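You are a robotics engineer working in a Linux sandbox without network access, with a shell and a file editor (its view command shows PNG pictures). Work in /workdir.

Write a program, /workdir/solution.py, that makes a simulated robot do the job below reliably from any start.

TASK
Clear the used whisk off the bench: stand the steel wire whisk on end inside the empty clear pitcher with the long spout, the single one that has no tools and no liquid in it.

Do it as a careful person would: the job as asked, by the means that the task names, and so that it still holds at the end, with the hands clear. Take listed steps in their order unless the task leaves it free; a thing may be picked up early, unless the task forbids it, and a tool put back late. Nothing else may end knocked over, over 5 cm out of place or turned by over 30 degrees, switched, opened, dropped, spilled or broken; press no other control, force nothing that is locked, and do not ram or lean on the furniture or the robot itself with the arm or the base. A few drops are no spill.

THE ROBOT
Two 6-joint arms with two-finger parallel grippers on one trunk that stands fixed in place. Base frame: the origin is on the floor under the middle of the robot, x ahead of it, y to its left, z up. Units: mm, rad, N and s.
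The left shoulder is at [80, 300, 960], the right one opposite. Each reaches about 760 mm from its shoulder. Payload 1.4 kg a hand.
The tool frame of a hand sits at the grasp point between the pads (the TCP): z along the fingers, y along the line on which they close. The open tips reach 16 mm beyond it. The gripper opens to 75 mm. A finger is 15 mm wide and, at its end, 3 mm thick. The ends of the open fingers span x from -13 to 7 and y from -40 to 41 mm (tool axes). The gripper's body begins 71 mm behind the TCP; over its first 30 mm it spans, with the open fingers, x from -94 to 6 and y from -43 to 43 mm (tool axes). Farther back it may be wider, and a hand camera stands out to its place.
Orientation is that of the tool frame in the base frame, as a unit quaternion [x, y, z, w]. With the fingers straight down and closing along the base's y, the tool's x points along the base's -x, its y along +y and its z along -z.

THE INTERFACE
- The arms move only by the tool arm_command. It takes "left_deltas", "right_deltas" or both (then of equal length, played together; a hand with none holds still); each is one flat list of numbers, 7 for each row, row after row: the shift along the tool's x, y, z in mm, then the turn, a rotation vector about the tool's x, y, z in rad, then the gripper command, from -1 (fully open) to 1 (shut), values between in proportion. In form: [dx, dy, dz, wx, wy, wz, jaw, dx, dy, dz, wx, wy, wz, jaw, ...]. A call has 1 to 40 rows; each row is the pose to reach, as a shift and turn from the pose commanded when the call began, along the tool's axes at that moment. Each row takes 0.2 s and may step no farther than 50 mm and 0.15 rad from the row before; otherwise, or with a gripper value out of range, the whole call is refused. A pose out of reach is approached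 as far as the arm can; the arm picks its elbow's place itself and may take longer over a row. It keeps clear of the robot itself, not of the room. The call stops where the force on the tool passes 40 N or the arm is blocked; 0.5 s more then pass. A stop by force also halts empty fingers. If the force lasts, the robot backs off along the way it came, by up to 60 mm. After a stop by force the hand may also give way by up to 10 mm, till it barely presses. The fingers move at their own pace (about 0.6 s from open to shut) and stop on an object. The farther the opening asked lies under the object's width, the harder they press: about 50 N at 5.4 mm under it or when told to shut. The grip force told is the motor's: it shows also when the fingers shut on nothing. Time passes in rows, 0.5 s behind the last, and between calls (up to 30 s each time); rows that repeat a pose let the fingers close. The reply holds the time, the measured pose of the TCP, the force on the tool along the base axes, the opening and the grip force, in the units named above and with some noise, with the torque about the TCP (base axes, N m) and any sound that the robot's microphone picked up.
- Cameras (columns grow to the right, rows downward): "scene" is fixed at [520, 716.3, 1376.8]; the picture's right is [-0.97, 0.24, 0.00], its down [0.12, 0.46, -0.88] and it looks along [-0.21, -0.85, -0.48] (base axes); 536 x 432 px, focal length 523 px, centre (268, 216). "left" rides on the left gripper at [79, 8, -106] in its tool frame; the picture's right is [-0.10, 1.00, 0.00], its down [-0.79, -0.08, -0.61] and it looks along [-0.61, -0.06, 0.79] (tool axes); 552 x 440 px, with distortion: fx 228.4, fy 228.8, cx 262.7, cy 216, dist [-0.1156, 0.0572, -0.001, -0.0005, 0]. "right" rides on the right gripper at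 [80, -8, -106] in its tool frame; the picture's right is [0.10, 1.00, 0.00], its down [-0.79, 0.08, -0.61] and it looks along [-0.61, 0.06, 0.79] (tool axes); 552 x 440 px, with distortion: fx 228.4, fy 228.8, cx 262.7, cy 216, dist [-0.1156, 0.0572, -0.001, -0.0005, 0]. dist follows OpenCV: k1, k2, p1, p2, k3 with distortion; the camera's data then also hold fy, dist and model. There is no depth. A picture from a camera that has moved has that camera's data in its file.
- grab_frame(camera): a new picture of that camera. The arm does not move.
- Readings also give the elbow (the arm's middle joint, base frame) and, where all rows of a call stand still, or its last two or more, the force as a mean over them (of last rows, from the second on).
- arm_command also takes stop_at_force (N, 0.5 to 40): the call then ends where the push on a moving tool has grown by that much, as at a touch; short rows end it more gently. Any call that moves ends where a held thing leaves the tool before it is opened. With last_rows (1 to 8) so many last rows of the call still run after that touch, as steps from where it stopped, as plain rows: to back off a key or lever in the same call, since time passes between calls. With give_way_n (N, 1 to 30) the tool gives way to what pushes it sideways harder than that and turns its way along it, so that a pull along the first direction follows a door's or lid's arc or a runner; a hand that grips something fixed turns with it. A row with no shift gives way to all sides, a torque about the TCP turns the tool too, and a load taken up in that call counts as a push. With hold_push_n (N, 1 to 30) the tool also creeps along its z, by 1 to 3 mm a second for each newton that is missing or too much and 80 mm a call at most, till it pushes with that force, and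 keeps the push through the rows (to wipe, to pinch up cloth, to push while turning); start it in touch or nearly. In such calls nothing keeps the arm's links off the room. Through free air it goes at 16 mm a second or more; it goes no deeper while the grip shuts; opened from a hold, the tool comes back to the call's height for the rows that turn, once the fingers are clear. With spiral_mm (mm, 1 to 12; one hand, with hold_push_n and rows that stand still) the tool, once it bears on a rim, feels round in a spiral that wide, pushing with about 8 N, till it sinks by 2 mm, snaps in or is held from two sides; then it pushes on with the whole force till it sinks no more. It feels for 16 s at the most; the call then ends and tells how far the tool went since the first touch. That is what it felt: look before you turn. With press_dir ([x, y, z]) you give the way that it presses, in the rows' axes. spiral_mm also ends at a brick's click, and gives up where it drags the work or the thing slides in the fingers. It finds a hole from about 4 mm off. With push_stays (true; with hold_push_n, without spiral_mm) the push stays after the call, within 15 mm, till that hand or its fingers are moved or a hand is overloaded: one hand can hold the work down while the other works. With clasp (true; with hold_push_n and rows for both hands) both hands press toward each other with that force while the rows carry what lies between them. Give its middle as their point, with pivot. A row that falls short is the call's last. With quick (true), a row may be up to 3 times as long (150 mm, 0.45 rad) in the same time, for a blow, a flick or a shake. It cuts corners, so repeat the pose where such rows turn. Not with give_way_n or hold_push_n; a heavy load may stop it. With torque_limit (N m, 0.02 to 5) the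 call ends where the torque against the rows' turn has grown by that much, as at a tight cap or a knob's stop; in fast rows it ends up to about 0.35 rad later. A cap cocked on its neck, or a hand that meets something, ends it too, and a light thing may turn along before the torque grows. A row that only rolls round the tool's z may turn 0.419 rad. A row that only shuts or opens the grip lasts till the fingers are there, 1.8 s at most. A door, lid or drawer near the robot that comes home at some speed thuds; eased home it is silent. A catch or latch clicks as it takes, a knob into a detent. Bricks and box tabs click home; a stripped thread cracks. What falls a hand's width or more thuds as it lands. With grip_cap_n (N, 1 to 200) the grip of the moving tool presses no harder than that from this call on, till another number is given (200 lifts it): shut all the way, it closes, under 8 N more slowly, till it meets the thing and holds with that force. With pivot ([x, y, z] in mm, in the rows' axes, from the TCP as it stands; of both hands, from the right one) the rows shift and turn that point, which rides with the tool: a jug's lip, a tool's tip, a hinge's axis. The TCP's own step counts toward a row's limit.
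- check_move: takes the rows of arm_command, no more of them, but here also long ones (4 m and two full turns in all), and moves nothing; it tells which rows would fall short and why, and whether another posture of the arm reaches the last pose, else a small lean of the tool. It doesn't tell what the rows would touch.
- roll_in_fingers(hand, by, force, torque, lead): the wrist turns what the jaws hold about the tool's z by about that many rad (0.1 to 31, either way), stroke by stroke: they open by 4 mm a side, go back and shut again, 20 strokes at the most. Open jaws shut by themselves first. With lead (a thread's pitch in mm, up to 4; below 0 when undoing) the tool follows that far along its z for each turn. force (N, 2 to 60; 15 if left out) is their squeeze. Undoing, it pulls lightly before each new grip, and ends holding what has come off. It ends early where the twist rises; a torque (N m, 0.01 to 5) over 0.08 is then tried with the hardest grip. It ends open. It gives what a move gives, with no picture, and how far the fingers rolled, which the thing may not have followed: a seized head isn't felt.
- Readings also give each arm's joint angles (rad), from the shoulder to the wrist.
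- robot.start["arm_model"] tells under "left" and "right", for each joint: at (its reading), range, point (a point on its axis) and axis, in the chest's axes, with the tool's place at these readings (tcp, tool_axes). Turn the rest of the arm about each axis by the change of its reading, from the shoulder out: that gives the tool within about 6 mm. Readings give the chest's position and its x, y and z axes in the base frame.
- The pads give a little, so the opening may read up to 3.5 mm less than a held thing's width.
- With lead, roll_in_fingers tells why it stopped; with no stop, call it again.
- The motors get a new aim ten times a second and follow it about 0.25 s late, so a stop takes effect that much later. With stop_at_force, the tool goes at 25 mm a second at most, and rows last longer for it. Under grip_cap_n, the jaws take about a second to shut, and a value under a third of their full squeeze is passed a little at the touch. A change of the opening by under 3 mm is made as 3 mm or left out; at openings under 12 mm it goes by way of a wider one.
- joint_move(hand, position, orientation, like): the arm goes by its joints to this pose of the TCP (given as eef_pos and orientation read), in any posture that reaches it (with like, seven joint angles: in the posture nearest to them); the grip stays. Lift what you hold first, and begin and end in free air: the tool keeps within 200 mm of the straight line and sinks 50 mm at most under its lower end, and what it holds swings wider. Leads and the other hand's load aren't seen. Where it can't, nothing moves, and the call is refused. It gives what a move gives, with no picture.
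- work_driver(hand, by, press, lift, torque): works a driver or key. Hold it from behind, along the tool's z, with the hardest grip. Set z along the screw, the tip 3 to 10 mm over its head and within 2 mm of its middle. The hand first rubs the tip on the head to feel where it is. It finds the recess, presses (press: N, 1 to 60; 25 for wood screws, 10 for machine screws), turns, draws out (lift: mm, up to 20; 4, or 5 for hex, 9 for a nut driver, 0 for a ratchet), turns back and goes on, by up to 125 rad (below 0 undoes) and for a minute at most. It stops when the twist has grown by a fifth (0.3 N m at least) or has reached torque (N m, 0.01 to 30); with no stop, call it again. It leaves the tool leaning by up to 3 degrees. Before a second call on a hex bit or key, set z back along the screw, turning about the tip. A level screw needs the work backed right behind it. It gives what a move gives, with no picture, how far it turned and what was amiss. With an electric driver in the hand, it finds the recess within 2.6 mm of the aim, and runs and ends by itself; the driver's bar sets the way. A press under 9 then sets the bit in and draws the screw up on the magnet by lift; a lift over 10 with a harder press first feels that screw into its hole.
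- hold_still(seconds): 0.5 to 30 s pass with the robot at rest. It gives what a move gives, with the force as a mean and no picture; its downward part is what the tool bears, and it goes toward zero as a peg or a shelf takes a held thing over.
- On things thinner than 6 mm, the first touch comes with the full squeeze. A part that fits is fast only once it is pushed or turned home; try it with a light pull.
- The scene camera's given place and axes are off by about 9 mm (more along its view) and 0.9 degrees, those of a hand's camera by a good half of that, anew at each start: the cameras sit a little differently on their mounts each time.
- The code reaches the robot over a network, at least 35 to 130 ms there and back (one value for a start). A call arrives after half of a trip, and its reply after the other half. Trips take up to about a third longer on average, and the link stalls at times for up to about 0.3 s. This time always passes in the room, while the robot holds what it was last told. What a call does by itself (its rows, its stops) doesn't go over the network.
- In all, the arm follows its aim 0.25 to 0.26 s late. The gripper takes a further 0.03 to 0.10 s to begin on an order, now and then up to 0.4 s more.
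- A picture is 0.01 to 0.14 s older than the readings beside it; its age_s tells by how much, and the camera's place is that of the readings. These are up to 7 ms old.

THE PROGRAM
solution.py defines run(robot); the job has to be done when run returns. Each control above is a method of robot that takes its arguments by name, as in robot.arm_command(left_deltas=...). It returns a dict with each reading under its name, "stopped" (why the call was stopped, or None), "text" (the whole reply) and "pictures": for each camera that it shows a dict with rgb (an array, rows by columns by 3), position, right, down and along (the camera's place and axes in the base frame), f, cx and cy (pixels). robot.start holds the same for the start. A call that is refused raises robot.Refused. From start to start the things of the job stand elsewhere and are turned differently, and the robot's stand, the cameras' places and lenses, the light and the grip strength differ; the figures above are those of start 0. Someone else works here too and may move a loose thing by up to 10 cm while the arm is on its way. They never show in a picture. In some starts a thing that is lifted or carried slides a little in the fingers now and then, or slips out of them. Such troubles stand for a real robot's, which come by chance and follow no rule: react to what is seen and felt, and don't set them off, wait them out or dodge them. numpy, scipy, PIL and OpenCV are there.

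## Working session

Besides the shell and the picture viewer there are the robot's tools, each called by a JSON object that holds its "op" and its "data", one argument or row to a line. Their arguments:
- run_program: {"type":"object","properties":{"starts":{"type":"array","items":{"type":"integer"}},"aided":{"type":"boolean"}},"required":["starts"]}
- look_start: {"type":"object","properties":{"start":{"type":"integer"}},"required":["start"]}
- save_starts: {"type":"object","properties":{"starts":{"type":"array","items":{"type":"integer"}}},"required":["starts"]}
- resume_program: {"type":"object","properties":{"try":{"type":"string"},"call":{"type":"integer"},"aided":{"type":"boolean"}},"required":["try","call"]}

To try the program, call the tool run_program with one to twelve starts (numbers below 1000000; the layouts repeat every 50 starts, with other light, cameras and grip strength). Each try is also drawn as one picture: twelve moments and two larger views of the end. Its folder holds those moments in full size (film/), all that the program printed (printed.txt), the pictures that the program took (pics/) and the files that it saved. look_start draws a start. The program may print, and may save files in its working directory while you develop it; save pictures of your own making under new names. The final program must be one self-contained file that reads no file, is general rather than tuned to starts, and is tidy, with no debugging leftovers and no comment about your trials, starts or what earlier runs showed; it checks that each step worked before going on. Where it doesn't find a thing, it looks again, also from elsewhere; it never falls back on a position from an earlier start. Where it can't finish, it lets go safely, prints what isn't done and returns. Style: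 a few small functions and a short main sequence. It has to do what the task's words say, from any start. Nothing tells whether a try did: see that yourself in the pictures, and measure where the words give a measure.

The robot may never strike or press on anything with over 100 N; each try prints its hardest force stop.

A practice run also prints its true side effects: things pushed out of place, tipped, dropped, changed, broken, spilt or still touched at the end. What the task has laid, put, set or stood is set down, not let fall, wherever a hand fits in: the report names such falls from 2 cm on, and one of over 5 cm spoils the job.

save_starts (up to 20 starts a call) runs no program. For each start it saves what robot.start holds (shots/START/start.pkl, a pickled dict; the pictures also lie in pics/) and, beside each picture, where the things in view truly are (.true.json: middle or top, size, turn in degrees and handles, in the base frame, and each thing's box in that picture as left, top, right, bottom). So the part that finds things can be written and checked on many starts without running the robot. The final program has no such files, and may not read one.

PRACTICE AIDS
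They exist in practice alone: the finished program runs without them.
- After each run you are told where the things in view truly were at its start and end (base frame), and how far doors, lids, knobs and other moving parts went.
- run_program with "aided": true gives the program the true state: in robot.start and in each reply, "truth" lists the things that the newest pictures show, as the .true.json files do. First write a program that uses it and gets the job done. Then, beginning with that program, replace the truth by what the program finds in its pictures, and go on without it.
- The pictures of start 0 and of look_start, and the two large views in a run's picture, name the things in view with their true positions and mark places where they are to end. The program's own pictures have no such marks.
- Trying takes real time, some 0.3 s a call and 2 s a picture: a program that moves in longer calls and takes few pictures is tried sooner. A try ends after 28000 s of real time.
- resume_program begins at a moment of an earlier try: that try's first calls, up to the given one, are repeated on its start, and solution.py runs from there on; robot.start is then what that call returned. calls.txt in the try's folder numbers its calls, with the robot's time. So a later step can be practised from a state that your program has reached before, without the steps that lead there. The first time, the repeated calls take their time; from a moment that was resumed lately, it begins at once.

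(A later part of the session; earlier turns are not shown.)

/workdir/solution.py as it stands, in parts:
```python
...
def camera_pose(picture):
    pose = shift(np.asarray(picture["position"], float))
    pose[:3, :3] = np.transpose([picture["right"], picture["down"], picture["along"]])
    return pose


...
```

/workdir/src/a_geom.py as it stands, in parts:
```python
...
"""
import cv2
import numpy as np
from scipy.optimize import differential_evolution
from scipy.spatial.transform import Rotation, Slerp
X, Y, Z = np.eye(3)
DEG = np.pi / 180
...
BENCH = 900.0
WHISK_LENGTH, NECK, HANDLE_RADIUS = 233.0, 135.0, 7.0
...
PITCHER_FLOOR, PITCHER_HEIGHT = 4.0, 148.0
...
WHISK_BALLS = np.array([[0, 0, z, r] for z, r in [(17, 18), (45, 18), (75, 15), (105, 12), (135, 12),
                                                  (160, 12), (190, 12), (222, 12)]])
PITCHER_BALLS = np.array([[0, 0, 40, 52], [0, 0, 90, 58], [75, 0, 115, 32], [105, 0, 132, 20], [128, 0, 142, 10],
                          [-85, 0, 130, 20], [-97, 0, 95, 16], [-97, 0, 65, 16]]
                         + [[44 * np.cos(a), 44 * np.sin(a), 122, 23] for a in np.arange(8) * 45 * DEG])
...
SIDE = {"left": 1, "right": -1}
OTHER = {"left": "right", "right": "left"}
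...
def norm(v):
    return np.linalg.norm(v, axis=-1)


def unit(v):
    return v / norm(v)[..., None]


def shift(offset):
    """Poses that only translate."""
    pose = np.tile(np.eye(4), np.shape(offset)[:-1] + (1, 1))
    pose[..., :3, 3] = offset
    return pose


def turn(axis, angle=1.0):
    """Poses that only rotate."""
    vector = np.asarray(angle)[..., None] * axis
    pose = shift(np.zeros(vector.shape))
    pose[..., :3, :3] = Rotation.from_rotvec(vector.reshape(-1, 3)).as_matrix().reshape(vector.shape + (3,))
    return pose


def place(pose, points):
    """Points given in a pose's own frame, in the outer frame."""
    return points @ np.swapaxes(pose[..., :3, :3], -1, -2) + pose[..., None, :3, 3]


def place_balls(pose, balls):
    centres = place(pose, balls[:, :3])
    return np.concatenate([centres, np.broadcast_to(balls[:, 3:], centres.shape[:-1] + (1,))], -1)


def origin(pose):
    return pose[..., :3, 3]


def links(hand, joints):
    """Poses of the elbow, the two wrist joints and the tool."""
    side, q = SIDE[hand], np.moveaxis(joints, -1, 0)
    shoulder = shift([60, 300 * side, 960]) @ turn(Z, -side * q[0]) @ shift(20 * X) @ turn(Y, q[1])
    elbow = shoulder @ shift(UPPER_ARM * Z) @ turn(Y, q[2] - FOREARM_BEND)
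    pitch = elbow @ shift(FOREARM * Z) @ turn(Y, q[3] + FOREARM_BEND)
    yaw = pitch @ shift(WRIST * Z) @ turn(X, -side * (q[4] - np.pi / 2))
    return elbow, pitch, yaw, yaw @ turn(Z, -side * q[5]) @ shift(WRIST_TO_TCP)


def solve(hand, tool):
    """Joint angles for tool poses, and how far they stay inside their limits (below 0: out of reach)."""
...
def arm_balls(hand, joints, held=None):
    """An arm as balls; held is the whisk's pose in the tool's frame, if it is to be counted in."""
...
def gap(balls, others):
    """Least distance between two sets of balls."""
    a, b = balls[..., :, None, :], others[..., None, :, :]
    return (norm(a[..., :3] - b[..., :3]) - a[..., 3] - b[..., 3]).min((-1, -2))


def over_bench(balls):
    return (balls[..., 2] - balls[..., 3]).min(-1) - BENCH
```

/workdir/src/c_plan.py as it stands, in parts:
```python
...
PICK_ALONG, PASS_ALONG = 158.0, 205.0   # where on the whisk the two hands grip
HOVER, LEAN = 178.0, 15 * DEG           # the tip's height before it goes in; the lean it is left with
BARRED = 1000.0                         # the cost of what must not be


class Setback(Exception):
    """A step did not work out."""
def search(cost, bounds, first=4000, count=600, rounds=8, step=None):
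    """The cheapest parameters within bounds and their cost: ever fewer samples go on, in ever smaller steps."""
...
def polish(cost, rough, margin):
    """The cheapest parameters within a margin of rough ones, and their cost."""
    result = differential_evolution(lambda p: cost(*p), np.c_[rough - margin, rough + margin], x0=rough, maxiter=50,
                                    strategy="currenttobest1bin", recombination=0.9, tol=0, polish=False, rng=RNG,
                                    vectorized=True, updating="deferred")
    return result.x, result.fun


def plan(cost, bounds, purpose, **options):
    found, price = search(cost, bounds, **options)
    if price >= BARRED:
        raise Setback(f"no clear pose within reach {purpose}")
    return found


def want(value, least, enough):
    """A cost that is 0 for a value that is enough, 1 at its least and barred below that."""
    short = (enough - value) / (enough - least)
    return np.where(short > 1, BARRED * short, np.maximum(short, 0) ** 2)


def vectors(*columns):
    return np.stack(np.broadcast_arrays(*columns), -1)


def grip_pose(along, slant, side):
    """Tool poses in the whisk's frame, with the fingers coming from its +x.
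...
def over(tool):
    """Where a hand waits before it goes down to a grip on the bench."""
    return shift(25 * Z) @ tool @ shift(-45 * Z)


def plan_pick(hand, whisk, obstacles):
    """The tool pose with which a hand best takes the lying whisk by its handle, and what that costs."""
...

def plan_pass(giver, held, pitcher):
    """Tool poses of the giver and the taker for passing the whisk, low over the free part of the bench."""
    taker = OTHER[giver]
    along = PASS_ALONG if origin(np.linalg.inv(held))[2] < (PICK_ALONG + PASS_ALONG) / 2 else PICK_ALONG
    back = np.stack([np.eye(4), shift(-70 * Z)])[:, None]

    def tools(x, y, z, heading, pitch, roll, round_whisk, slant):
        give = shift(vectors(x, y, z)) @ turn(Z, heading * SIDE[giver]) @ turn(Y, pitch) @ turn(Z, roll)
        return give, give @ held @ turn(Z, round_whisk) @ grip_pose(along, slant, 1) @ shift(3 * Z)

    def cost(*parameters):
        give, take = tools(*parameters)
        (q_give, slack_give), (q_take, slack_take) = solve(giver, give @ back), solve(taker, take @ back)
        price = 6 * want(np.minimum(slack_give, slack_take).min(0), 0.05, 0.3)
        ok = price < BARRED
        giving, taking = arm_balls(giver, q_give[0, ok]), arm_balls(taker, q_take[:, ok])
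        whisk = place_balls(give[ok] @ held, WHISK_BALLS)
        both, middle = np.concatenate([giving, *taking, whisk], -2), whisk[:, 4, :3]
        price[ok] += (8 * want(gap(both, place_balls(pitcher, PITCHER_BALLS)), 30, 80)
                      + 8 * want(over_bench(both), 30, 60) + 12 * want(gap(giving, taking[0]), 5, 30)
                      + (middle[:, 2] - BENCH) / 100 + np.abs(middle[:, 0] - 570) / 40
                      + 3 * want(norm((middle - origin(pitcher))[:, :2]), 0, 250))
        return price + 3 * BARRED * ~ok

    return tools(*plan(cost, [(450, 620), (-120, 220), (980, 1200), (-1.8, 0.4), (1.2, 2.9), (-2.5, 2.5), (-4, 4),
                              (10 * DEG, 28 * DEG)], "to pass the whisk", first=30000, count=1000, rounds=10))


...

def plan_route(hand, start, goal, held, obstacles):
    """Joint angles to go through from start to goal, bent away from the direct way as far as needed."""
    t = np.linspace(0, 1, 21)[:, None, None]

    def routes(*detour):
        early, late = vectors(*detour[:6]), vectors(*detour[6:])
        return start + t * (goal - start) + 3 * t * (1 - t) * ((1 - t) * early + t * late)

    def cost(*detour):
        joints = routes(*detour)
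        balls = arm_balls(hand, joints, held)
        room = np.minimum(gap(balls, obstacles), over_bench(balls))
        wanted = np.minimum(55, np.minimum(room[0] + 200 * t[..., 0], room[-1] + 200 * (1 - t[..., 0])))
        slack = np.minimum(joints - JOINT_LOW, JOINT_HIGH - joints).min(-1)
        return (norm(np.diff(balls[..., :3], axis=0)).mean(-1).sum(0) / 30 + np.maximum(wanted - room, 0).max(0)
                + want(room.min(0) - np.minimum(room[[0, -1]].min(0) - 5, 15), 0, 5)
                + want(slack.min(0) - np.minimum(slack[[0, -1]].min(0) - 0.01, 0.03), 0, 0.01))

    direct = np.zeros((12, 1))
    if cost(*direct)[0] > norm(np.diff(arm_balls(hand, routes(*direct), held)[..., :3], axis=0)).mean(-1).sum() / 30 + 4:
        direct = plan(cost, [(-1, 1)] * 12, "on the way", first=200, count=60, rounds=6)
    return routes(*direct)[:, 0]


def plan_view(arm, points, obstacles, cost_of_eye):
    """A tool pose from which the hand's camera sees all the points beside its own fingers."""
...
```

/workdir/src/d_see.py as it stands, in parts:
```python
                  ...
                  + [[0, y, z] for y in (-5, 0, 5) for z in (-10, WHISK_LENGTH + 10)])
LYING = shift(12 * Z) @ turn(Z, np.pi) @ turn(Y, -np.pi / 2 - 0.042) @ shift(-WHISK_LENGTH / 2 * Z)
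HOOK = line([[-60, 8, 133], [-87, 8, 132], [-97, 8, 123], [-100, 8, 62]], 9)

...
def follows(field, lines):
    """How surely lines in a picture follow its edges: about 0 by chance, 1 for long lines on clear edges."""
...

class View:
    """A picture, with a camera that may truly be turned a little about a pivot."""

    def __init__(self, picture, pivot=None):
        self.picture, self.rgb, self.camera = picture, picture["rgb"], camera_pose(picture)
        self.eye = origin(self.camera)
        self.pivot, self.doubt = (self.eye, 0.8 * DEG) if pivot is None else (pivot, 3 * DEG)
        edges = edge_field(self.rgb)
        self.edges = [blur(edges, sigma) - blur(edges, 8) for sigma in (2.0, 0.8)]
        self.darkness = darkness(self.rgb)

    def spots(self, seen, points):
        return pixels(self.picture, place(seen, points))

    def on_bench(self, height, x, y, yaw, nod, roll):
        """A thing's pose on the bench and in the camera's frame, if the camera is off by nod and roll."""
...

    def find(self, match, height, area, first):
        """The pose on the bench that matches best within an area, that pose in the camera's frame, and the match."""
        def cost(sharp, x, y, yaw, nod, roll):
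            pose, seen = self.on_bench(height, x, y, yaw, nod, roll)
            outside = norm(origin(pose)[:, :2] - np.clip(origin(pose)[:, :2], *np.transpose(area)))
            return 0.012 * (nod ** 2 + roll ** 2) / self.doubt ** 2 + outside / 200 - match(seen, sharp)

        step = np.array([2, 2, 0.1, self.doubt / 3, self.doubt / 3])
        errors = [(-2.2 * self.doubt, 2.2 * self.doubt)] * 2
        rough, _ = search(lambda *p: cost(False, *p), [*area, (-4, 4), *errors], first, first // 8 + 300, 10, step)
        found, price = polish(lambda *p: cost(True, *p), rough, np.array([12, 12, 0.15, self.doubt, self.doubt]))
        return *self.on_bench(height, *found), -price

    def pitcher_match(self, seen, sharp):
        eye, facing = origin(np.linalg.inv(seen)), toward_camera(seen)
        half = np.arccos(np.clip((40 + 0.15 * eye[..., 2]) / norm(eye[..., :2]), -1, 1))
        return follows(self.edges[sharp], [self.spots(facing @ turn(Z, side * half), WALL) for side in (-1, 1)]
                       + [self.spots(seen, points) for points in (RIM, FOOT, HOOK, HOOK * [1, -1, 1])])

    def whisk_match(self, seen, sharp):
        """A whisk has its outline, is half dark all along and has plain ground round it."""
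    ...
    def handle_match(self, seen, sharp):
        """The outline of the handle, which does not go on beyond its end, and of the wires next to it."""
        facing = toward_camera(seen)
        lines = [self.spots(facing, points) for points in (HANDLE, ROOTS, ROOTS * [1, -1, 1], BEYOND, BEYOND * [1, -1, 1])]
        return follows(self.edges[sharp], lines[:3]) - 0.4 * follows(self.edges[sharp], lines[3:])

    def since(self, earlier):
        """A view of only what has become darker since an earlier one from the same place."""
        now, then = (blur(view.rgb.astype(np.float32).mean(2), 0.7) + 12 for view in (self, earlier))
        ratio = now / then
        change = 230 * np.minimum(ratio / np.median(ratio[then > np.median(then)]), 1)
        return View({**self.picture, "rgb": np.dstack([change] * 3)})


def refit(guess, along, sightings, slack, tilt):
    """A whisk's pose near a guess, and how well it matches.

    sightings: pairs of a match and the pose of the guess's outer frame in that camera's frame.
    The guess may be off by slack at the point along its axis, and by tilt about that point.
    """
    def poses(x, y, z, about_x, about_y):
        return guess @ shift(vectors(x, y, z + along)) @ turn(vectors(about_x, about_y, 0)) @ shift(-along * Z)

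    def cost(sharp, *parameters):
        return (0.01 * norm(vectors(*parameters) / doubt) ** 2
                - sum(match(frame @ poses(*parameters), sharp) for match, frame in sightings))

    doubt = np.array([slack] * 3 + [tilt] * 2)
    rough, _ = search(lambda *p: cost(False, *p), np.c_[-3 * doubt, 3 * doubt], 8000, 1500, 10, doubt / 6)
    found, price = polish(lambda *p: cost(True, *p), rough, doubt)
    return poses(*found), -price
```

```bash
cd /workdir; mkdir -p old; cp -r src old/src_v1; cp dev/aided.py old/aided_v1.py
python - <<'E'
import re
def sub(f,a,b,n=1):
    s=open(f).read(); assert s.count(a)>=1,(f,a); open(f,'w').write(s.replace(a,b) if n==0 else s.replace(a,b,n))
g='src/a_geom.py'
sub(g,'''"""
import cv2
import numpy as np''','''"""
from collections import namedtuple

import cv2
import numpy as np
from numpy.linalg import inv''')
sub(g,'''def links(hand, joints):''','''def apart(pose, other):
    """Distance between two poses as seen from above."""
    return norm((origin(pose) - origin(other))[..., :2])


def angle_between(poses, others):
    return Rotation.from_matrix((inv(poses) @ others)[..., :3, :3]).magnitude()


def links(hand, joints):''')
for f in ('src/c_plan.py','src/d_see.py','src/e_arm.py'): sub(f,'np.linalg.inv','inv',0)
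p='src/c_plan.py'
s=open(p).read()
a=s.index('def plan_pass');b=s.index('def plan_route')
s=s[:a]+'''def plan_lay(hand, held, middle, obstacles):
    """A tool pose that lays the held whisk on the free part of the bench, where both hands reach it."""
    def whisks(y, yaw, spin):
        return shift(vectors(middle, y, BENCH)) @ turn(Z, yaw) @ LYING @ turn(Z, spin)

    def cost(y, yaw, spin):
        tool = whisks(y, yaw, spin) @ inv(held)
        joints, slack = solve(hand, np.stack([tool, over(tool)]))
        room = gap(arm_balls(hand, joints, held), obstacles).min(0)
        return (4 * want(slack.min(0), 0, 0.15) + 15 * want(room, 10, 80) + 10 * want(-tool[..., 2, 2], 0.6, 1)
                + (tool[..., 2, 1] / 0.15) ** 2 + ((y - 50) / 100) ** 2)

    return whisks(*plan(cost, [(-250, 350), (-4, 4), (-4, 4)], "to lay the whisk down")) @ inv(held)


def plan_pass(giver, held, middle, obstacles):
    """Tool poses of the giver and the taker for passing the whisk, low over the free part of the bench."""
    taker = OTHER[giver]
    back = np.stack([np.eye(4), BACK])[:, None]

    def tools(x, y, z, heading, pitch, roll, round_whisk, slant):
        give = shift(vectors(x, y * SIDE[giver], z)) @ turn(Z, heading * SIDE[giver]) @ turn(Y, pitch) @ turn(Z, roll)
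        return give, give @ held @ turn(Z, round_whisk) @ grip_pose(PASS_ALONG, slant, 1) @ shift(6 * Z)

    def cost(*parameters):
        give, take = tools(*parameters)
        (q_give, slack_give), (q_take, slack_take) = solve(giver, give @ back), solve(taker, take @ back)
        price = 6 * want(np.minimum(slack_give, slack_take).min(0), 0.05, 0.3)
        ok = price < BARRED
        giving, taking = arm_balls(giver, q_give[0, ok]), arm_balls(taker, q_take[:, ok])
        whisk = place_balls(give[ok] @ held, WHISK_BALLS)
        both = np.concatenate([giving, *taking, whisk], -2)
        price[ok] += (8 * want(gap(both, obstacles), 30, 100) + 8 * want(over_bench(both), 30, 60)
                      + 12 * want(gap(giving, taking[0]), 5, 30)
                      + (whisk[:, 4, 2] - BENCH) / 100 + np.abs(whisk[:, 4, 0] - middle) / 40)
        return price + 3 * BARRED * ~ok

    return tools(*plan(cost, [(450, 660), (-160, 240), (980, 1200), (-1.8, 0.4), (1.2, 2.9), (-2.5, 2.5), (-4, 4),
                              (10 * DEG, 28 * DEG)], "to pass the whisk", first=30000, count=1000, rounds=10))


def plan_insert(hand, held, pitcher):
    """Poses of the whisk beside the pitcher, over it and on its floor, leaning away from the spout; their cost."""
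    to_shoulder = place(inv(pitcher), np.array([[60, 300 * SIDE[hand], 0]]))[0]
    homeward = np.arctan2(to_shoulder[1], to_shoulder[0])

    def whisks(toward, spin, entry):
        above = [turn(Z, homeward) @ shift(tip) @ turn(Y, entry) @ turn(Z, spin - homeward) for tip in (ASIDE, HOVER)]
        down = turn(Z, toward) @ shift(8 * X + PITCHER_FLOOR * Z) @ turn(Y, LEAN) @ turn(Z, spin - toward)
        return pitcher @ np.stack([*above, down])

    def cost(toward, spin, entry):
        joints, slack = solve(hand, whisks(toward, spin, entry) @ inv(held))
        room = gap(arm_balls(hand, joints[-1]), place_balls(pitcher, PITCHER_BALLS))
        return (6 * want(slack.min(0), 0.04, 0.3) + 6 * want(room, 5, 40) + ((toward - np.pi) / DEG / 70) ** 2
                + (entry / DEG / 25) ** 2 + (joints[..., 4] - np.pi / 2).mean(0) ** 2)

    found, price = search(cost, [(90 * DEG, 270 * DEG), (-4, 4), (0, 30 * DEG)], first=1500, count=200)
    return whisks(*found), price


'''+s[b:]
s=s.replace('''HOVER, LEAN = 178.0, 15 * DEG           # the tip's height before it goes in; the lean it is left with
''','''ASIDE = np.array([85.0, 0.0, 185.0])    # where the whisk's tip waits, from the pitcher toward the shoulder
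HOVER = np.array([0.0, 0.0, 178.0])     # where it is before it goes in
LEAN = 15 * DEG                         # the lean it is left with
BACK = shift(-70 * Z)                   # from a grip to where the fingers are clear of it
''')
open(p,'w').write(s)

d='src/d_see.py'
lying='LYING = shift(12 * Z) @ turn(Z, np.pi) @ turn(Y, -np.pi / 2 - 0.042) @ shift(-WHISK_LENGTH / 2 * Z)\n'
sub(d,lying,'')
sub(p,'BARRED = 1000.0                         # the cost of what must not be\n','BARRED = 1000.0                         # the cost of what must not be\n# A lying whisk, in a frame on the bench under its middle.\n'+lying)
s=open(d).read()
a=s.index('    def find(');b=s.index('    def pitcher_match')
s=s[:a]+'''    def find(self, thing, area):
        """The pose on the bench at which a thing matches best within an area."""
        def cost(sharp, x, y, yaw, nod, roll):
            pose, seen = self.on_bench(thing.height, x, y, yaw, nod, roll)
            outside = norm(origin(pose)[:, :2] - np.clip(origin(pose)[:, :2], *area.T))
            return 0.012 * (nod ** 2 + roll ** 2) / self.doubt ** 2 + outside / 200 - thing.match(self, seen, sharp)

        first = int(np.diff(area).prod() / 40) + 2000
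        step = np.array([2, 2, 0.1, self.doubt / 3, self.doubt / 3])
        errors = [(-2.2 * self.doubt, 2.2 * self.doubt)] * 2
        rough = sorted((search(lambda *p: cost(False, *p), [*area, (yaw, yaw + 1.7), *errors], first, first // 8 + 150,
                               10, step) for yaw in np.arange(4) * np.pi / 2), key=lambda result: result[1])
        found, price = min((polish(lambda *p: cost(True, *p), start, np.array([12, 12, 0.15, self.doubt, self.doubt]))
                            for start, _ in rough[:2]), key=lambda result: result[1])
        return Sighting(*self.on_bench(thing.height, *found), -price)

'''+s[b:]
s=s.replace('''class View:
    """A picture, with a camera that may truly be turned a little about a pivot."""

    def __init__(self, picture, pivot=None):
        self.picture, self.rgb, self.camera = picture, picture["rgb"], camera_pose(picture)
''','''# A thing's pose on the bench, its pose in the camera's frame, and how well it matches there.
Sighting = namedtuple("Sighting", "pose seen score")


class View:
    """A picture, with a camera that may truly be turned a little about a pivot."""

    def __init__(self, name, picture, pivot=None):
        self.name, self.picture, self.rgb, self.camera = name, picture, picture["rgb"], camera_pose(picture)
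''').replace('return View({**self.picture','return View(self.name, {**self.picture')
s=s.replace('''    def since(self, earlier):''','''    def near_match(self, seen, sharp):
        return 0.6 * (self.handle_match(seen, sharp) + self.whisk_match(seen, sharp))

    def since(self, earlier):''')
s=s.replace('''def refit(guess''','''def box(*ranges):
    return np.stack(np.meshgrid(*ranges), -1).reshape(-1, 3).astype(float)


# How a thing is recognised, the height of its middle, the corners round it, and the match that counts as clear.
Thing = namedtuple("Thing", "name match height corners clear")
PITCHER = Thing("pitcher", View.pitcher_match, 70, box((-85, 110), (-60, 60), (0, PITCHER_HEIGHT)), 0.42)
WHISK = Thing("whisk", View.lying_match, 12, box((-140, 140), (-50, 50), 0), 0.55)


def around(pose, distance):
    return origin(pose)[:2, None] + [-distance, distance]


def refit(guess''')
open(d,'w').write(s)
E
cat > src/e_arm.py <<'E'


# ---------------------------------------------------------------- moving
class Arm:
    """One arm: its readings, the pose it was last told, and the whisk's pose in its hand if it holds it."""

    def __init__(self, robot, hand):
        self.robot, self.hand = robot, hand
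        self.read(robot.start)
        self.aim, self.opening, self.held = self.pose, 75.0, None
        self.picture = robot.start["pictures"][hand]
        self.mount = inv(self.pose) @ camera_pose(self.picture)
        self.home = shift([290, 250 * SIDE[hand], 1140]) @ turn(Z, -15 * DEG * SIDE[hand]) @ turn(Y, 148 * DEG)
        self.way_out = shift([-20, 0, max(BENCH + 110 - origin(self.pose)[2], 0)]) @ self.pose

    def read(self, reply):
        self.pose = shift(np.array(reply[self.hand + "_eef_pos"], float))
        self.pose[:3, :3] = Rotation.from_quat(reply[self.hand + "_orientation"]).as_matrix()
        self.joints = np.delete(reply[self.hand + "_joint angles"], 2)
        self.width = reply[self.hand + "_width"]

    def grips_handle(self):
        return 8 < self.width < 19

    def balls(self):
        return arm_balls(self.hand, self.joints, self.held)

    def play(self, poses, openings):
        """Send rows; a stop on the way or the loss of the whisk is a setback."""
        for first in range(0, len(poses), 40):
            rows, widths = inv(self.aim) @ poses[first:first + 40], openings[first:first + 40]
            table = np.c_[origin(rows), Rotation.from_matrix(rows[:, :3, :3]).as_rotvec(), 1 - 2 * widths / 75]
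            reply = self.robot.arm_command(**{self.hand + "_deltas": table.ravel().tolist()})
            self.read(reply)
            self.aim, self.opening = self.pose if reply["stopped"] else self.aim @ rows[-1], widths[-1]
            if self.held is not None and not self.grips_handle():
                self.held = None
                raise Setback(f"the whisk left the {self.hand} hand")
            if reply["stopped"]:
                raise Setback(f"the {self.hand} arm stopped: {reply['stopped']}")

    def set_jaw(self, *openings):
        widths = np.array(openings + openings[-1:] * 2, float)
        self.play(np.tile(self.aim, (len(widths), 1, 1)), widths)

    def follow(self, poses, step):
        """Go through closely spaced poses, at most a step in each row."""
        poses = np.concatenate([self.aim[None], poses])
        lengths = np.maximum(norm(np.diff(origin(poses), axis=0)) / step, angle_between(poses[:-1], poses[1:]) / 0.13)
        way = np.r_[0, np.cumsum(lengths + 1e-9)]
        marks = np.linspace(0, way[-1], int(np.ceil(way[-1])) + 1)[1:]
        rows = shift(np.stack([np.interp(marks, way, column) for column in origin(poses).T], -1))
        rows[:, :3, :3] = Slerp(way, Rotation.from_matrix(poses[:, :3, :3]))(marks).as_matrix()
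        self.play(rows, np.full(len(rows), self.opening))

    def go(self, pose):
        self.follow(pose[None], 25)

    def go_exactly(self, pose):
        """Straight to a pose, making up for the distance at which the soft joints come to rest."""
        self.go(pose)
        for _ in range(2):
            miss = origin(pose) - origin(self.pose)
            if norm(miss) > 45:
                raise Setback(f"the {self.hand} arm did not get to where it was sent")
            if norm(miss) > 3:
                self.go(shift(miss) @ self.aim)

    def travel(self, pose, obstacles):
        """To a pose by the joints, round the obstacles."""
        route = plan_route(self.hand, solve(self.hand, self.aim)[0], solve(self.hand, pose)[0], self.held, obstacles)
        self.follow(links(self.hand, route[1:])[-1], 40)

    def move_in(self, pose):
        """Straight to a pose among things, keeping the way out in mind."""
        self.way_out = self.aim
        self.go_exactly(pose)

    def move_out(self):
        if self.way_out is not None:
            self.go(self.way_out)
            self.way_out = None

    def touch_down(self, limit):
        """Creep down till the tool no longer follows."""
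        for _ in range(int(limit / 6)):
            before = origin(self.pose)[2]
            self.go(shift(-6 * Z) @ self.aim)
            if before - origin(self.pose)[2] < 2.2 and origin(self.pose)[2] - origin(self.aim)[2] > 9:
                return
        raise Setback(f"the {self.hand} hand felt nothing under it")

    def let_go(self, way_out):
        """Open slowly, then take the hand away."""
        self.held, self.way_out = None, way_out
        self.set_jaw(14, 17, 20, 24, 30, 40, 55)
        self.move_out()

    def park(self, obstacles):
        """Go home, by an absolute move in the end if the rows have drifted."""
        if not np.allclose(self.aim, self.home, atol=1e-3):
            self.travel(self.home, obstacles)
        if norm(origin(self.pose) - origin(self.home)) > 18 or angle_between(self.pose, self.home) > 5 * DEG:
            self.read(self.robot.joint_move(hand=self.hand, position=origin(self.home).tolist(),
                                            orientation=Rotation.from_matrix(self.home[:3, :3]).as_quat().tolist(),
                                            like=np.insert(solve(self.hand, self.home)[0], 2, 0).tolist()))
            self.aim = self.home
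E
cat > src/f_job.py <<'E'


# ---------------------------------------------------------------- the job
FRONT_OF_BENCH = np.array([[330.0, 780.0], [-420.0, 560.0]])
FAINT = 0.22
ATTEMPTS = 6


class Job:
    """The robot and what it knows of the bench."""

    def __init__(self, robot):
        self.robot, self.arms = robot, [Arm(robot, hand) for hand in SIDE]
        self.pitcher = None
        self.middle = 540.0   # the x of a free strip of the bench, between its edge and the things at its back
        self.witnesses = []   # views of the empty pitcher from cameras that have stayed where they were
        self.done = False

    def partner(self, arm):
        return self.arms[arm is self.arms[0]]

    def things(self):
        """What stands on the bench, as balls."""
        back = np.array([[self.middle + 310, y, BENCH + 100, 110] for y in range(-600, 601, 100)])
        return back if self.pitcher is None else np.r_[back, place_balls(self.pitcher, PITCHER_BALLS)]

    def obstacles(self, arm):
        return np.r_[self.things(), self.partner(arm).balls()]

    def park(self, *arms):
        for arm in arms:
            arm.park(self.obstacles(arm))

    def look(self, camera):
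        reply = self.robot.grab_frame(camera=camera)
        for arm in self.arms:
            arm.read(reply)
        return View(camera, reply["pictures"][camera], reply.get(camera + "_eef_pos"))

    def look_at(self, arm, points, eyes, also_avoid=np.empty((0, 4))):
        """A near view of some points from above, and from another side than the earlier eyes."""
        def cost_of_eye(eye):
            way = unit(eye - points.mean(0))
            again = sum(3 * np.exp(8 * (way @ unit(other - points.mean(0)) - 1)) for other in eyes)
            return norm(eye - points.mean(0)) / 100 - 3 * way[:, 2] + again

        arm.travel(plan_view(arm, points, np.r_[self.obstacles(arm), also_avoid], cost_of_eye), self.obstacles(arm))
        arm.set_jaw(arm.opening)
        return self.look(arm.hand)

    def look_near(self, points, eyes):
        """The same, by the hand on that side of the bench."""
        arm = self.arms[int(points[:, 1].mean() < 0)]
        self.park(self.partner(arm))
        return self.look_at(arm, points, eyes)


def leads(job, thing, views):
    """Where a thing may be: by the views at hand, best first, then by views of each part of the bench."""
    yield from sorted((view.find(thing, FRONT_OF_BENCH) for view in views), key=lambda lead: -lead.score)
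    for y in (120, -120, 350, -300):
        yield job.look_near(box((job.middle - 100, job.middle + 60), (y - 120, y + 120), BENCH), []).find(thing, FRONT_OF_BENCH)


def locate(job, thing, views):
    """A thing's pose on the bench, once a near view bears out an earlier one."""
    for lead in leads(job, thing, views):
        eyes = []
        while lead.score > 0.7 * thing.clear and len(eyes) < (3 if lead.score > thing.clear else 1):
            view = job.look_near(place(lead.pose, thing.corners), eyes)
            near = view.find(thing, around(lead.pose, 130))
            agree = apart(near.pose, lead.pose) < 50 and angle_between(near.pose, lead.pose) < 25 * DEG
            if agree and near.score > FAINT and near.score + lead.score > 2 * thing.clear:
                job.middle = max(job.middle, origin(near.pose)[0])
                return near.pose if near.score > 0.8 * thing.clear else lead.pose
            lead = near if near.score > thing.clear else lead
            eyes.append(view.eye)
    raise Setback(f"the {thing.name} is not to be seen on the bench")


def aim_at_handle(job, arm, tool, held):
    """Correct a grip on the lying whisk by what the hand sees from just above it."""
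    for _ in range(4):
        view, guess = job.look(arm.hand), tool @ held
        match = view.near_match if held[0, 2] > 0 else view.handle_match
        whisk, score = refit(guess, PICK_ALONG, [(match, inv(view.camera))], 10, 4 * DEG)
        if score < 0.3:
            break
        was, now = (shift(place(pose, PICK_ALONG * Z[None])[0] * [1, 1, 0]) @ turn(Z, np.arctan2(pose[1, 2], pose[0, 2]))
                    for pose in (guess, whisk))
        tool = now @ inv(was) @ tool
        arm.go_exactly(over(tool))
        if apart(was, now) < 15:
            return tool
    raise Setback("the whisk's handle is not under the hand")


def pick_up(job, whisk):
    """Take the whisk with the hand whose partner can stand it in the pitcher."""
    def price(arm):
        passed = inv(grip_pose(PASS_ALONG, 20 * DEG, 1))
        return (plan_pick(arm.hand, whisk, job.things())[1]
                + min(plan_insert(OTHER[arm.hand], passed, job.pitcher)[1], BARRED / 2))

    arm = min(job.arms, key=price)
    job.park(job.partner(arm))
    tool, cost = plan_pick(arm.hand, whisk, job.obstacles(arm))
    if cost >= BARRED:
        raise Setback("no clear pose within reach to pick the whisk up")
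    held = inv(tool) @ whisk
    arm.opening = 60.0
    arm.travel(over(tool), job.obstacles(arm))
    tool = aim_at_handle(job, arm, tool, held)
    lower_finger = 22 * abs(tool[2, 1])
    arm.move_in(shift((20 + lower_finger) * Z) @ tool)
    arm.touch_down(60)
    arm.play(shift(-np.linspace(0.4, 1, 6)[:, None] * lower_finger * Z) @ arm.aim, np.array([48, 36, 24, 12, 0, 0.0]))
    arm.set_jaw(0)
    if not arm.grips_handle():
        raise Setback("the fingers did not shut on the whisk's handle")
    arm.held = held
    arm.move_out()
    return arm


def hand_over(job, giver):
    """Pass the whisk to the other hand, which grips it near the handle's end."""
    found = job.look("scene").find(PITCHER, around(job.pitcher, 130))
    if found.score > PITCHER.clear and apart(found.pose, job.pitcher) > 40:
        job.pitcher = found.pose
    taker = job.partner(giver)
    give, take = plan_pass(giver.hand, giver.held, job.middle, job.things())
    grip = inv(give @ giver.held) @ take
    giver.travel(give, job.obstacles(giver))
    guess = giver.pose @ giver.held
    taker.opening = 72.0
    for slack, way_back in ((10, BACK), (18, BACK @ shift(-25 * Z))):
        taker.travel(guess @ grip @ way_back, job.obstacles(taker))
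        view = job.look(taker.hand)
        whisk, score = refit(guess, 190, [(view.handle_match, inv(view.camera))], slack, 0.4 * slack * DEG)
        if score > 0.28:
            break
    else:
        raise Setback("the whisk's handle is not in front of the other hand")
    taker.go(whisk @ grip @ BACK)
    taker.move_in(whisk @ grip)
    taker.set_jaw(30, 0, 0)
    if not taker.grips_handle():
        raise Setback("the other hand did not get hold of the whisk")
    taker.held, taker.way_out = inv(grip), None
    giver.let_go(giver.aim @ BACK)
    return taker


def frames_of_pitcher(job):
    """Look again from where the witnesses are and follow the pitcher to where they show it.

    Gives for each view that shows it what has come into that view, and the base frame as seen from there.
    """
    views = [job.look(witness.name) for witness in job.witnesses]
    finds = [view.find(PITCHER, around(job.pitcher, 130)) for view in views]
    best = max(finds, key=lambda found: found.score)
    if best.score < PITCHER.clear:
        return []
    good = [(view.since(witness), found) for view, witness, found in zip(views, job.witnesses, finds)
            if found.score > 0.8 * PITCHER.clear and apart(found.pose, best.pose) < 45]
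    if apart(best.pose, job.pitcher) > 45:
        job.pitcher = best.pose
    job.pitcher = shift(np.mean([origin(found.pose) for _, found in good], 0) - origin(job.pitcher)) @ job.pitcher
    return [(view, found.seen @ inv(found.pose) @ shift(origin(found.pose) - origin(job.pitcher))) for view, found in good]


def sight_head(frames, guess, along):
    """The whisk's pose near a guess, as views that are not end on show its head, or None."""
    sightings = [(view.head_match, frame) for view, frame in frames if abs(unit(origin(frame @ guess)) @ (frame @ guess)[:3, 2]) < 0.9]
    if not sightings:
        return None
    whisk, score = refit(guess, along, sightings, 12, 8 * DEG)
    return whisk if score > 0.25 + 0.15 * len(sightings) else None


def line_up(job, holder):
    """Bring the whisk over the pitcher's mouth, checked by sight; gives its pose on the floor under it."""
    watcher, eyes = job.partner(holder), []
    for _ in range(4):
        job.witnesses = []
        job.park(watcher)
        (aside, hover, down), cost = plan_insert(holder.hand, holder.held, job.pitcher)
        if cost >= BARRED:
            raise Setback("no clear pose within reach to stand the whisk in the pitcher")
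        planned, tools = job.pitcher, np.stack([aside, hover, down]) @ inv(holder.held)
        holder.travel(tools[0], job.obstacles(holder))
        scene = job.look("scene")
        points = np.r_[place(job.pitcher, PITCHER.corners * [0.7, 1, 1]), place(hover, 160 * Z[None])]
        swept = arm_balls(holder.hand, solve(holder.hand, tools[1:])[0], holder.held).reshape(-1, 4)
        near = job.look_at(watcher, points, [scene.eye, origin(tools[1]), *eyes], swept)
        job.witnesses = [near, job.look("scene")]
        eyes.append(near.eye)
        holder.go_exactly(tools[1])
        whisk = sight_head(frames_of_pitcher(job), holder.pose @ holder.held, 170)
        hover, down = job.pitcher @ inv(planned) @ np.stack([hover, down])
        if whisk is not None:
            holder.held = inv(holder.pose) @ whisk
            if apart(whisk, hover) < 35 and angle_between(job.pitcher, planned) < DEG:
                holder.go_exactly(hover @ inv(holder.held))
                return down
    raise Setback("the whisk is not seen over the pitcher's mouth")


def stand_whisk(job, holder, down):
    """Lower the whisk till it bears on the pitcher's floor, and leave it there."""
    holder.move_in(shift(30 * Z) @ down @ inv(holder.held))
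    holder.touch_down(84)
    frames_of_pitcher(job)
    whisk = holder.pose @ holder.held
    if apart(whisk, job.pitcher) > 40 or origin(whisk)[2] > BENCH + 45:
        raise Setback("the whisk did not come down on the pitcher's floor")
    holder.go(shift(6 * Z) @ holder.aim)
    holder.let_go(shift(20 * Z) @ holder.aim @ BACK)


def whisk_stands(job):
    """Whether the witnesses show the whisk on end in the pitcher."""
    frames = frames_of_pitcher(job) if job.witnesses else []
    job.witnesses = []
    whisk = sight_head(frames, job.pitcher @ shift(PITCHER_FLOOR * Z), 40) if frames else None
    return whisk is not None and apart(whisk, job.pitcher) < 50 and whisk[2, 2] > np.cos(40 * DEG)


def lay_down(job, arm):
    job.witnesses = []
    job.park(job.partner(arm))
    tool = plan_lay(arm.hand, arm.held, job.middle, job.obstacles(arm))
    arm.travel(over(tool), job.obstacles(arm))
    arm.move_in(shift(25 * Z) @ tool)
    arm.touch_down(72)
    arm.let_go(over(tool))


def step_back(job):
    """Take the hands out from among the things; a whisk that is still held goes back on the bench."""
    for arm in job.arms:
        if arm.held is None and arm.opening < 55:
            arm.set_jaw(55)
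        arm.move_out()
    for arm in job.arms:
        if arm.held is not None:
            lay_down(job, arm)


def attempt(job):
    views = [job.look(camera) for camera in ("scene", *SIDE)]
    job.pitcher = locate(job, PITCHER, views)
    whisk = locate(job, WHISK, views) @ LYING
    holder = hand_over(job, pick_up(job, whisk))
    stand_whisk(job, holder, line_up(job, holder))


def run(robot):
    job = Job(robot)
    for attempts_left in range(ATTEMPTS, -1, -1):
        try:
            step_back(job)
            job.done = job.done or whisk_stands(job)
            job.park(*job.arms)
            if job.done or not attempts_left:
                break
            attempt(job)
        except (Setback, robot.Refused) as trouble:
            print("Setback:", trouble)
    print("The whisk stands in the pitcher." if job.done else "Not done: the whisk is not seen standing in the pitcher.")
E
cat > dev/spy.py <<'E'


import pickle, sys, time
np.set_printoptions(precision=2,suppress=True,linewidth=200)
LOG=[];TR=[];TRUE={};JOBS=[];SUM=[]
def callers():
    f=sys._getframe(2);out=[]
    while f:
        out.append(f.f_code.co_name);f=f.f_back
    skip={'play','follow','go','<listcomp>','<genexpr>','look','_call','attempt','run','<lambda>','look_at'}
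    return [n for n in out[:out.index('run')] if n not in skip] or ['attempt']
def note(*a):
    if not TR: TR.append(open('trace.txt','w'))
    print(*a,file=TR[0],flush=True)
def update(r):
    for t in r.get('truth') or []:
        if t['name']=='whisk':
            TRUE['w']=t;TRUE['whisk']=shift([*t['centre'][:2],BENCH])@turn(Z,t['yaw']*DEG)
        if t['name']=='tall pitcher' and t['top'][0]<790: TRUE['pitcher']=shift([*t['top'][:2],BENCH])@turn(Z,t['yaw']*DEG)
        if t['name']=='long spout pitcher' and t['centre'][0]<790: TRUE['pitcher']=shift([*t['centre'][:2],BENCH])@turn(Z,t['yaw']*DEG)@shift(-17*X)
def inhand(a):
    return (place(inv(a.pose@a.held),np.array([TRUE['w']['centre']]))[0]-116.5*Z).round() if a.held is not None and 'w' in TRUE else ''
class Spy:
    def __init__(s,robot): s.robot=robot;s.start=robot.start;s.Refused=robot.Refused;update(robot.start)
    def arm_command(s,**k):
        r=s.robot.arm_command(**k);update(r);h=list(k)[0].split('_')[0];a=[a for a in JOBS[0].arms if a.hand==h][0];a.read(r);w=TRUE.get('w')
        note('%.1f'%r['clock'],'<'.join(callers()),h[0],origin(a.pose).round(),'F',np.round(r[h+'_contact_force']),'w',a.width,r['stopped'] or '',w and (w['centre'],w['yaw']),inhand(a),origin(TRUE['pitcher'])[:2].round() if 'pitcher' in TRUE else '')
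        return r
    def joint_move(s,**k):
        note('JOINT MOVE');SUM.append('JM');return s.robot.joint_move(**k)
    def grab_frame(s,camera):
        r=s.robot.grab_frame(camera=camera);update(r);A=JOBS[0].arms
        LOG.append(dict(cam=camera,tag='<'.join(callers()),pic=r['pictures'][camera],truth=r.get('truth'),true=dict(TRUE),pivot=r.get(camera+'_eef_pos'),pose={a.hand:a.pose for a in A},joints={a.hand:a.joints for a in A},held={a.hand:a.held for a in A},pitcher=JOBS[0].pitcher,fits=[]))
        r['pictures'][camera]['id']=len(LOG)-1
        note('look #%d'%(len(LOG)-1),camera,LOG[-1]['tag'],np.round(r['pictures'][camera]['position']))
        return r
_find,_refit,_run,_init=View.find,refit,run,Job.__init__
def find(s,thing,area):
    t0=time.process_time();f=_find(s,thing,area);e=LOG[s.picture['id']];e['fits'].append((thing.name,f.seen,f.score,f.pose,area));T=e['true'].get(thing.name)
    d=inv(T)@f.pose if T is not None else f.pose
    note('  find #%d %s %s %.2f'%(s.picture['id'],s.name,thing.name,f.score),'err' if T is not None else 'at',origin(d)[:2].round(),round(np.degrees(np.arctan2(d[1,0],d[0,0]))),'%.1fs'%(time.process_time()-t0))
    return f
def refit(guess,along,sightings,slack,tilt):
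    W,m=_refit(guess,along,sightings,slack,tilt);d=inv(guess)@W;ms=[]
    for f,T in sightings:
        ms.append(f(T@W[None],True)[0]);LOG[f.__self__.picture['id']]['fits'].append(('refit',T@W,ms[-1],T@guess,(f.__name__,guess,along,T,slack,tilt)))
    note('  refit',callers()[0],sightings[0][0].__name__,[f.__self__.picture['id'] for f,_ in sightings],'%.2f'%m,np.array(ms),'shift',(place(d,along*Z[None])[0]-along*Z).round(),'tilt',np.degrees(d[:2,2]).round())
    return W,m
def init(s,robot): _init(s,robot);JOBS.append(s)
View.find,Job.__init__=find,init
_print=print
def print(*a,**k):
    _print(*a,**k)
    if 'file' not in k: note('PRINT',*a)
def run(robot):
    try: _run(Spy(robot))
    finally: pickle.dump(LOG,open('log.pkl','wb'))
E
cat > build.sh <<'E'
#!/bin/sh
cd /workdir
if [ "$1" = final ]; then cat src/[a-f]_*.py > solution.py; else cat src/[a-f]_*.py dev/spy.py > solution.py; fi
python -c "import ast;ast.parse(open('solution.py').read())" && wc -l solution.py
E
chmod +x build.sh; ./build.sh; python -c "
exec(open('solution.py').read())
h=inv(grip_pose(158,0,1));print(h[:3,2]);h=inv(grip_pose(158,0,-1));print(h[:3,2])"
```

```text
975 solution.py
[-1. -0.  0.]
[1. 0. 0.]
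```

{"op": "run_program", "data": {
  "starts": [18,19],
  "aided": true
}}

```text
start 18: the program crashed; ended at 7 s after 5 calls; force stops 0; side effects: none; picture: runs/009_start18/film.png
truly, at the start (base frame, mm): whisk middle [556.0, 248.0, 912.0], turned 55.0 degrees; tall pitcher top [529.0, -70.0, 904.0], turned -165.0 degrees; long spout pitcher middle [513.0, -74.0, 974.0], turned -165.0 degrees
truly, at the end (base frame, mm): whisk middle [556.0, 248.0, 912.0], turned 55.0 degrees; tall pitcher top [529.0, -70.0, 904.0], turned -165.0 degrees; long spout pitcher middle [513.0, -74.0, 974.0], turned -165.0 degrees
Traceback (most recent call last):
  File "solution.py", line 974, in run
    try: _run(Spy(robot))
         ~~~~^^^^^^^^^^^^
  File "solution.py", line 915, in run
    attempt(job)
    ~~~~~~~^^^^^
  File "solution.py", line 899, in attempt
    views = [job.look(camera) for camera in ("scene", *SIDE)]
             ~~~~~~~~^^^^^^^^
  File "solution.py", line 684, in look
    arm.read(reply)
    ~~~~~~~~^^^^^^^
  File "solution.py", line 557, in read
    self.pose = shift(np.array(reply[self.hand + "_eef_pos"], float))
                               ~~~~~^^^^^^^^^^^^^^^^^^^^^^^^
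KeyError: 'left_eef_pos'

start 19: the program crashed; ended at 5 s after 5 calls; force stops 0; side effects: none; picture: runs/009_start19/film.png
truly, at the start (base frame, mm): whisk middle [474.0, 248.0, 912.0], turned -139.0 degrees; tall pitcher top [515.0, -22.0, 904.0], turned -121.0 degrees; long spout pitcher middle [506.0, -37.0, 974.0], turned -121.0 degrees; colour cup middle [650.0, -510.0, 939.0], turned -90.0 degrees
truly, at the end (base frame, mm): whisk middle [474.0, 248.0, 912.0], turned -139.0 degrees; tall pitcher top [515.0, -22.0, 904.0], turned -121.0 degrees; long spout pitcher middle [506.0, -37.0, 974.0], turned -121.0 degrees
Traceback (most recent call last):
  File "solution.py", line 974, in run
    try: _run(Spy(robot))
         ~~~~^^^^^^^^^^^^
  File "solution.py", line 915, in run
    attempt(job)
    ~~~~~~~^^^^^
  File "solution.py", line 899, in attempt
    views = [job.look(camera) for camera in ("scene", *SIDE)]
             ~~~~~~~~^^^^^^^^
  File "solution.py", line 684, in look
    arm.read(reply)
    ~~~~~~~~^^^^^^^
  File "solution.py", line 557, in read
    self.pose = shift(np.array(reply[self.hand + "_eef_pos"], float))
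                               ~~~~~^^^^^^^^^^^^^^^^^^^^^^^^
KeyError: 'left_eef_pos'
```

```bash
cd /workdir; python - <<'E'
def sub(f,a,b):
    s=open(f).read(); assert a in s,(f,a); open(f,'w').write(s.replace(a,b,1))
sub('src/f_job.py','''        reply = self.robot.grab_frame(camera=camera)
        for arm in self.arms:
            arm.read(reply)
        return View(camera, reply["pictures"][camera], reply.get(camera + "_eef_pos"))
''','''        pivots = {arm.hand: origin(arm.pose) for arm in self.arms}
        return View(camera, self.robot.grab_frame(camera=camera)["pictures"][camera], pivots.get(camera))
''')
sub('dev/spy.py',"pivot=r.get(camera+'_eef_pos'),","")
E
./build.sh
```

```text
973 solution.py
```

{"op": "run_program", "data": {
  "starts": [18,19],
  "aided": true
}}

```text
start 18: the program ran to its end; ended at 207 s after 130 calls; force stops 0; side effects: none; picture: runs/010_start18/film.png
truly, at the start (base frame, mm): whisk middle [556.0, 248.0, 912.0], turned 55.0 degrees; tall pitcher top [529.0, -70.0, 904.0], turned -165.0 degrees; long spout pitcher middle [513.0, -74.0, 974.0], turned -165.0 degrees
truly, at the end (base frame, mm): whisk middle [587.0, -75.0, 1017.0], turned -18.0 degrees; tall pitcher top [538.0, -68.0, 904.0], turned -164.0 degrees; long spout pitcher middle [521.0, -73.0, 974.0], turned -164.0 degrees
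truly, parts that move: blender button slides from 0 (shut) to 2 (open) mm: -0 at the start, -0 to -0 on the way, -0 at the end; scoop release wire turns from 0 (shut) to 2 (open) degrees: -0 at the start, -0 to -0 on the way, -0 at the end
Setback: the whisk left the left hand
Setback: the whisk left the left hand
The whisk stands in the pitcher.

start 19: the program ran to its end; ended at 658 s after 354 calls; force stops 0; side effects: none; picture: runs/010_start19/film.png
truly, at the start (base frame, mm): whisk middle [474.0, 248.0, 912.0], turned -139.0 degrees; tall pitcher top [515.0, -22.0, 904.0], turned -121.0 degrees; long spout pitcher middle [506.0, -37.0, 974.0], turned -121.0 degrees; colour cup middle [650.0, -510.0, 939.0], turned -90.0 degrees
truly, at the end (base frame, mm): whisk middle [544.0, 28.0, 1016.0], turned 35.0 degrees; tall pitcher top [518.0, -14.0, 904.0], turned -121.0 degrees; long spout pitcher middle [510.0, -28.0, 974.0], turned -121.0 degrees
truly, parts that move: scoop release wire turns from 0 (shut) to 2 (open) degrees: -0 at the start, -0 to -0 on the way, -0 at the end; blender button slides from 0 (shut) to 2 (open) mm: -0 at the start, -0 to -0 on the way, -0 at the end; thermometer button slides from 0 (shut) to 2 (open) mm: -0 at the start, -0 to -0 on the way, -0 at the end
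Setback: the whisk is not to be seen on the bench
Setback: the whisk is not to be seen on the bench
Setback: the whisk is not to be seen on the bench
Setback: the whisk is not to be seen on the bench
Setback: the whisk is not to be seen on the bench
Not done: the whisk is not seen standing in the pitcher.
```

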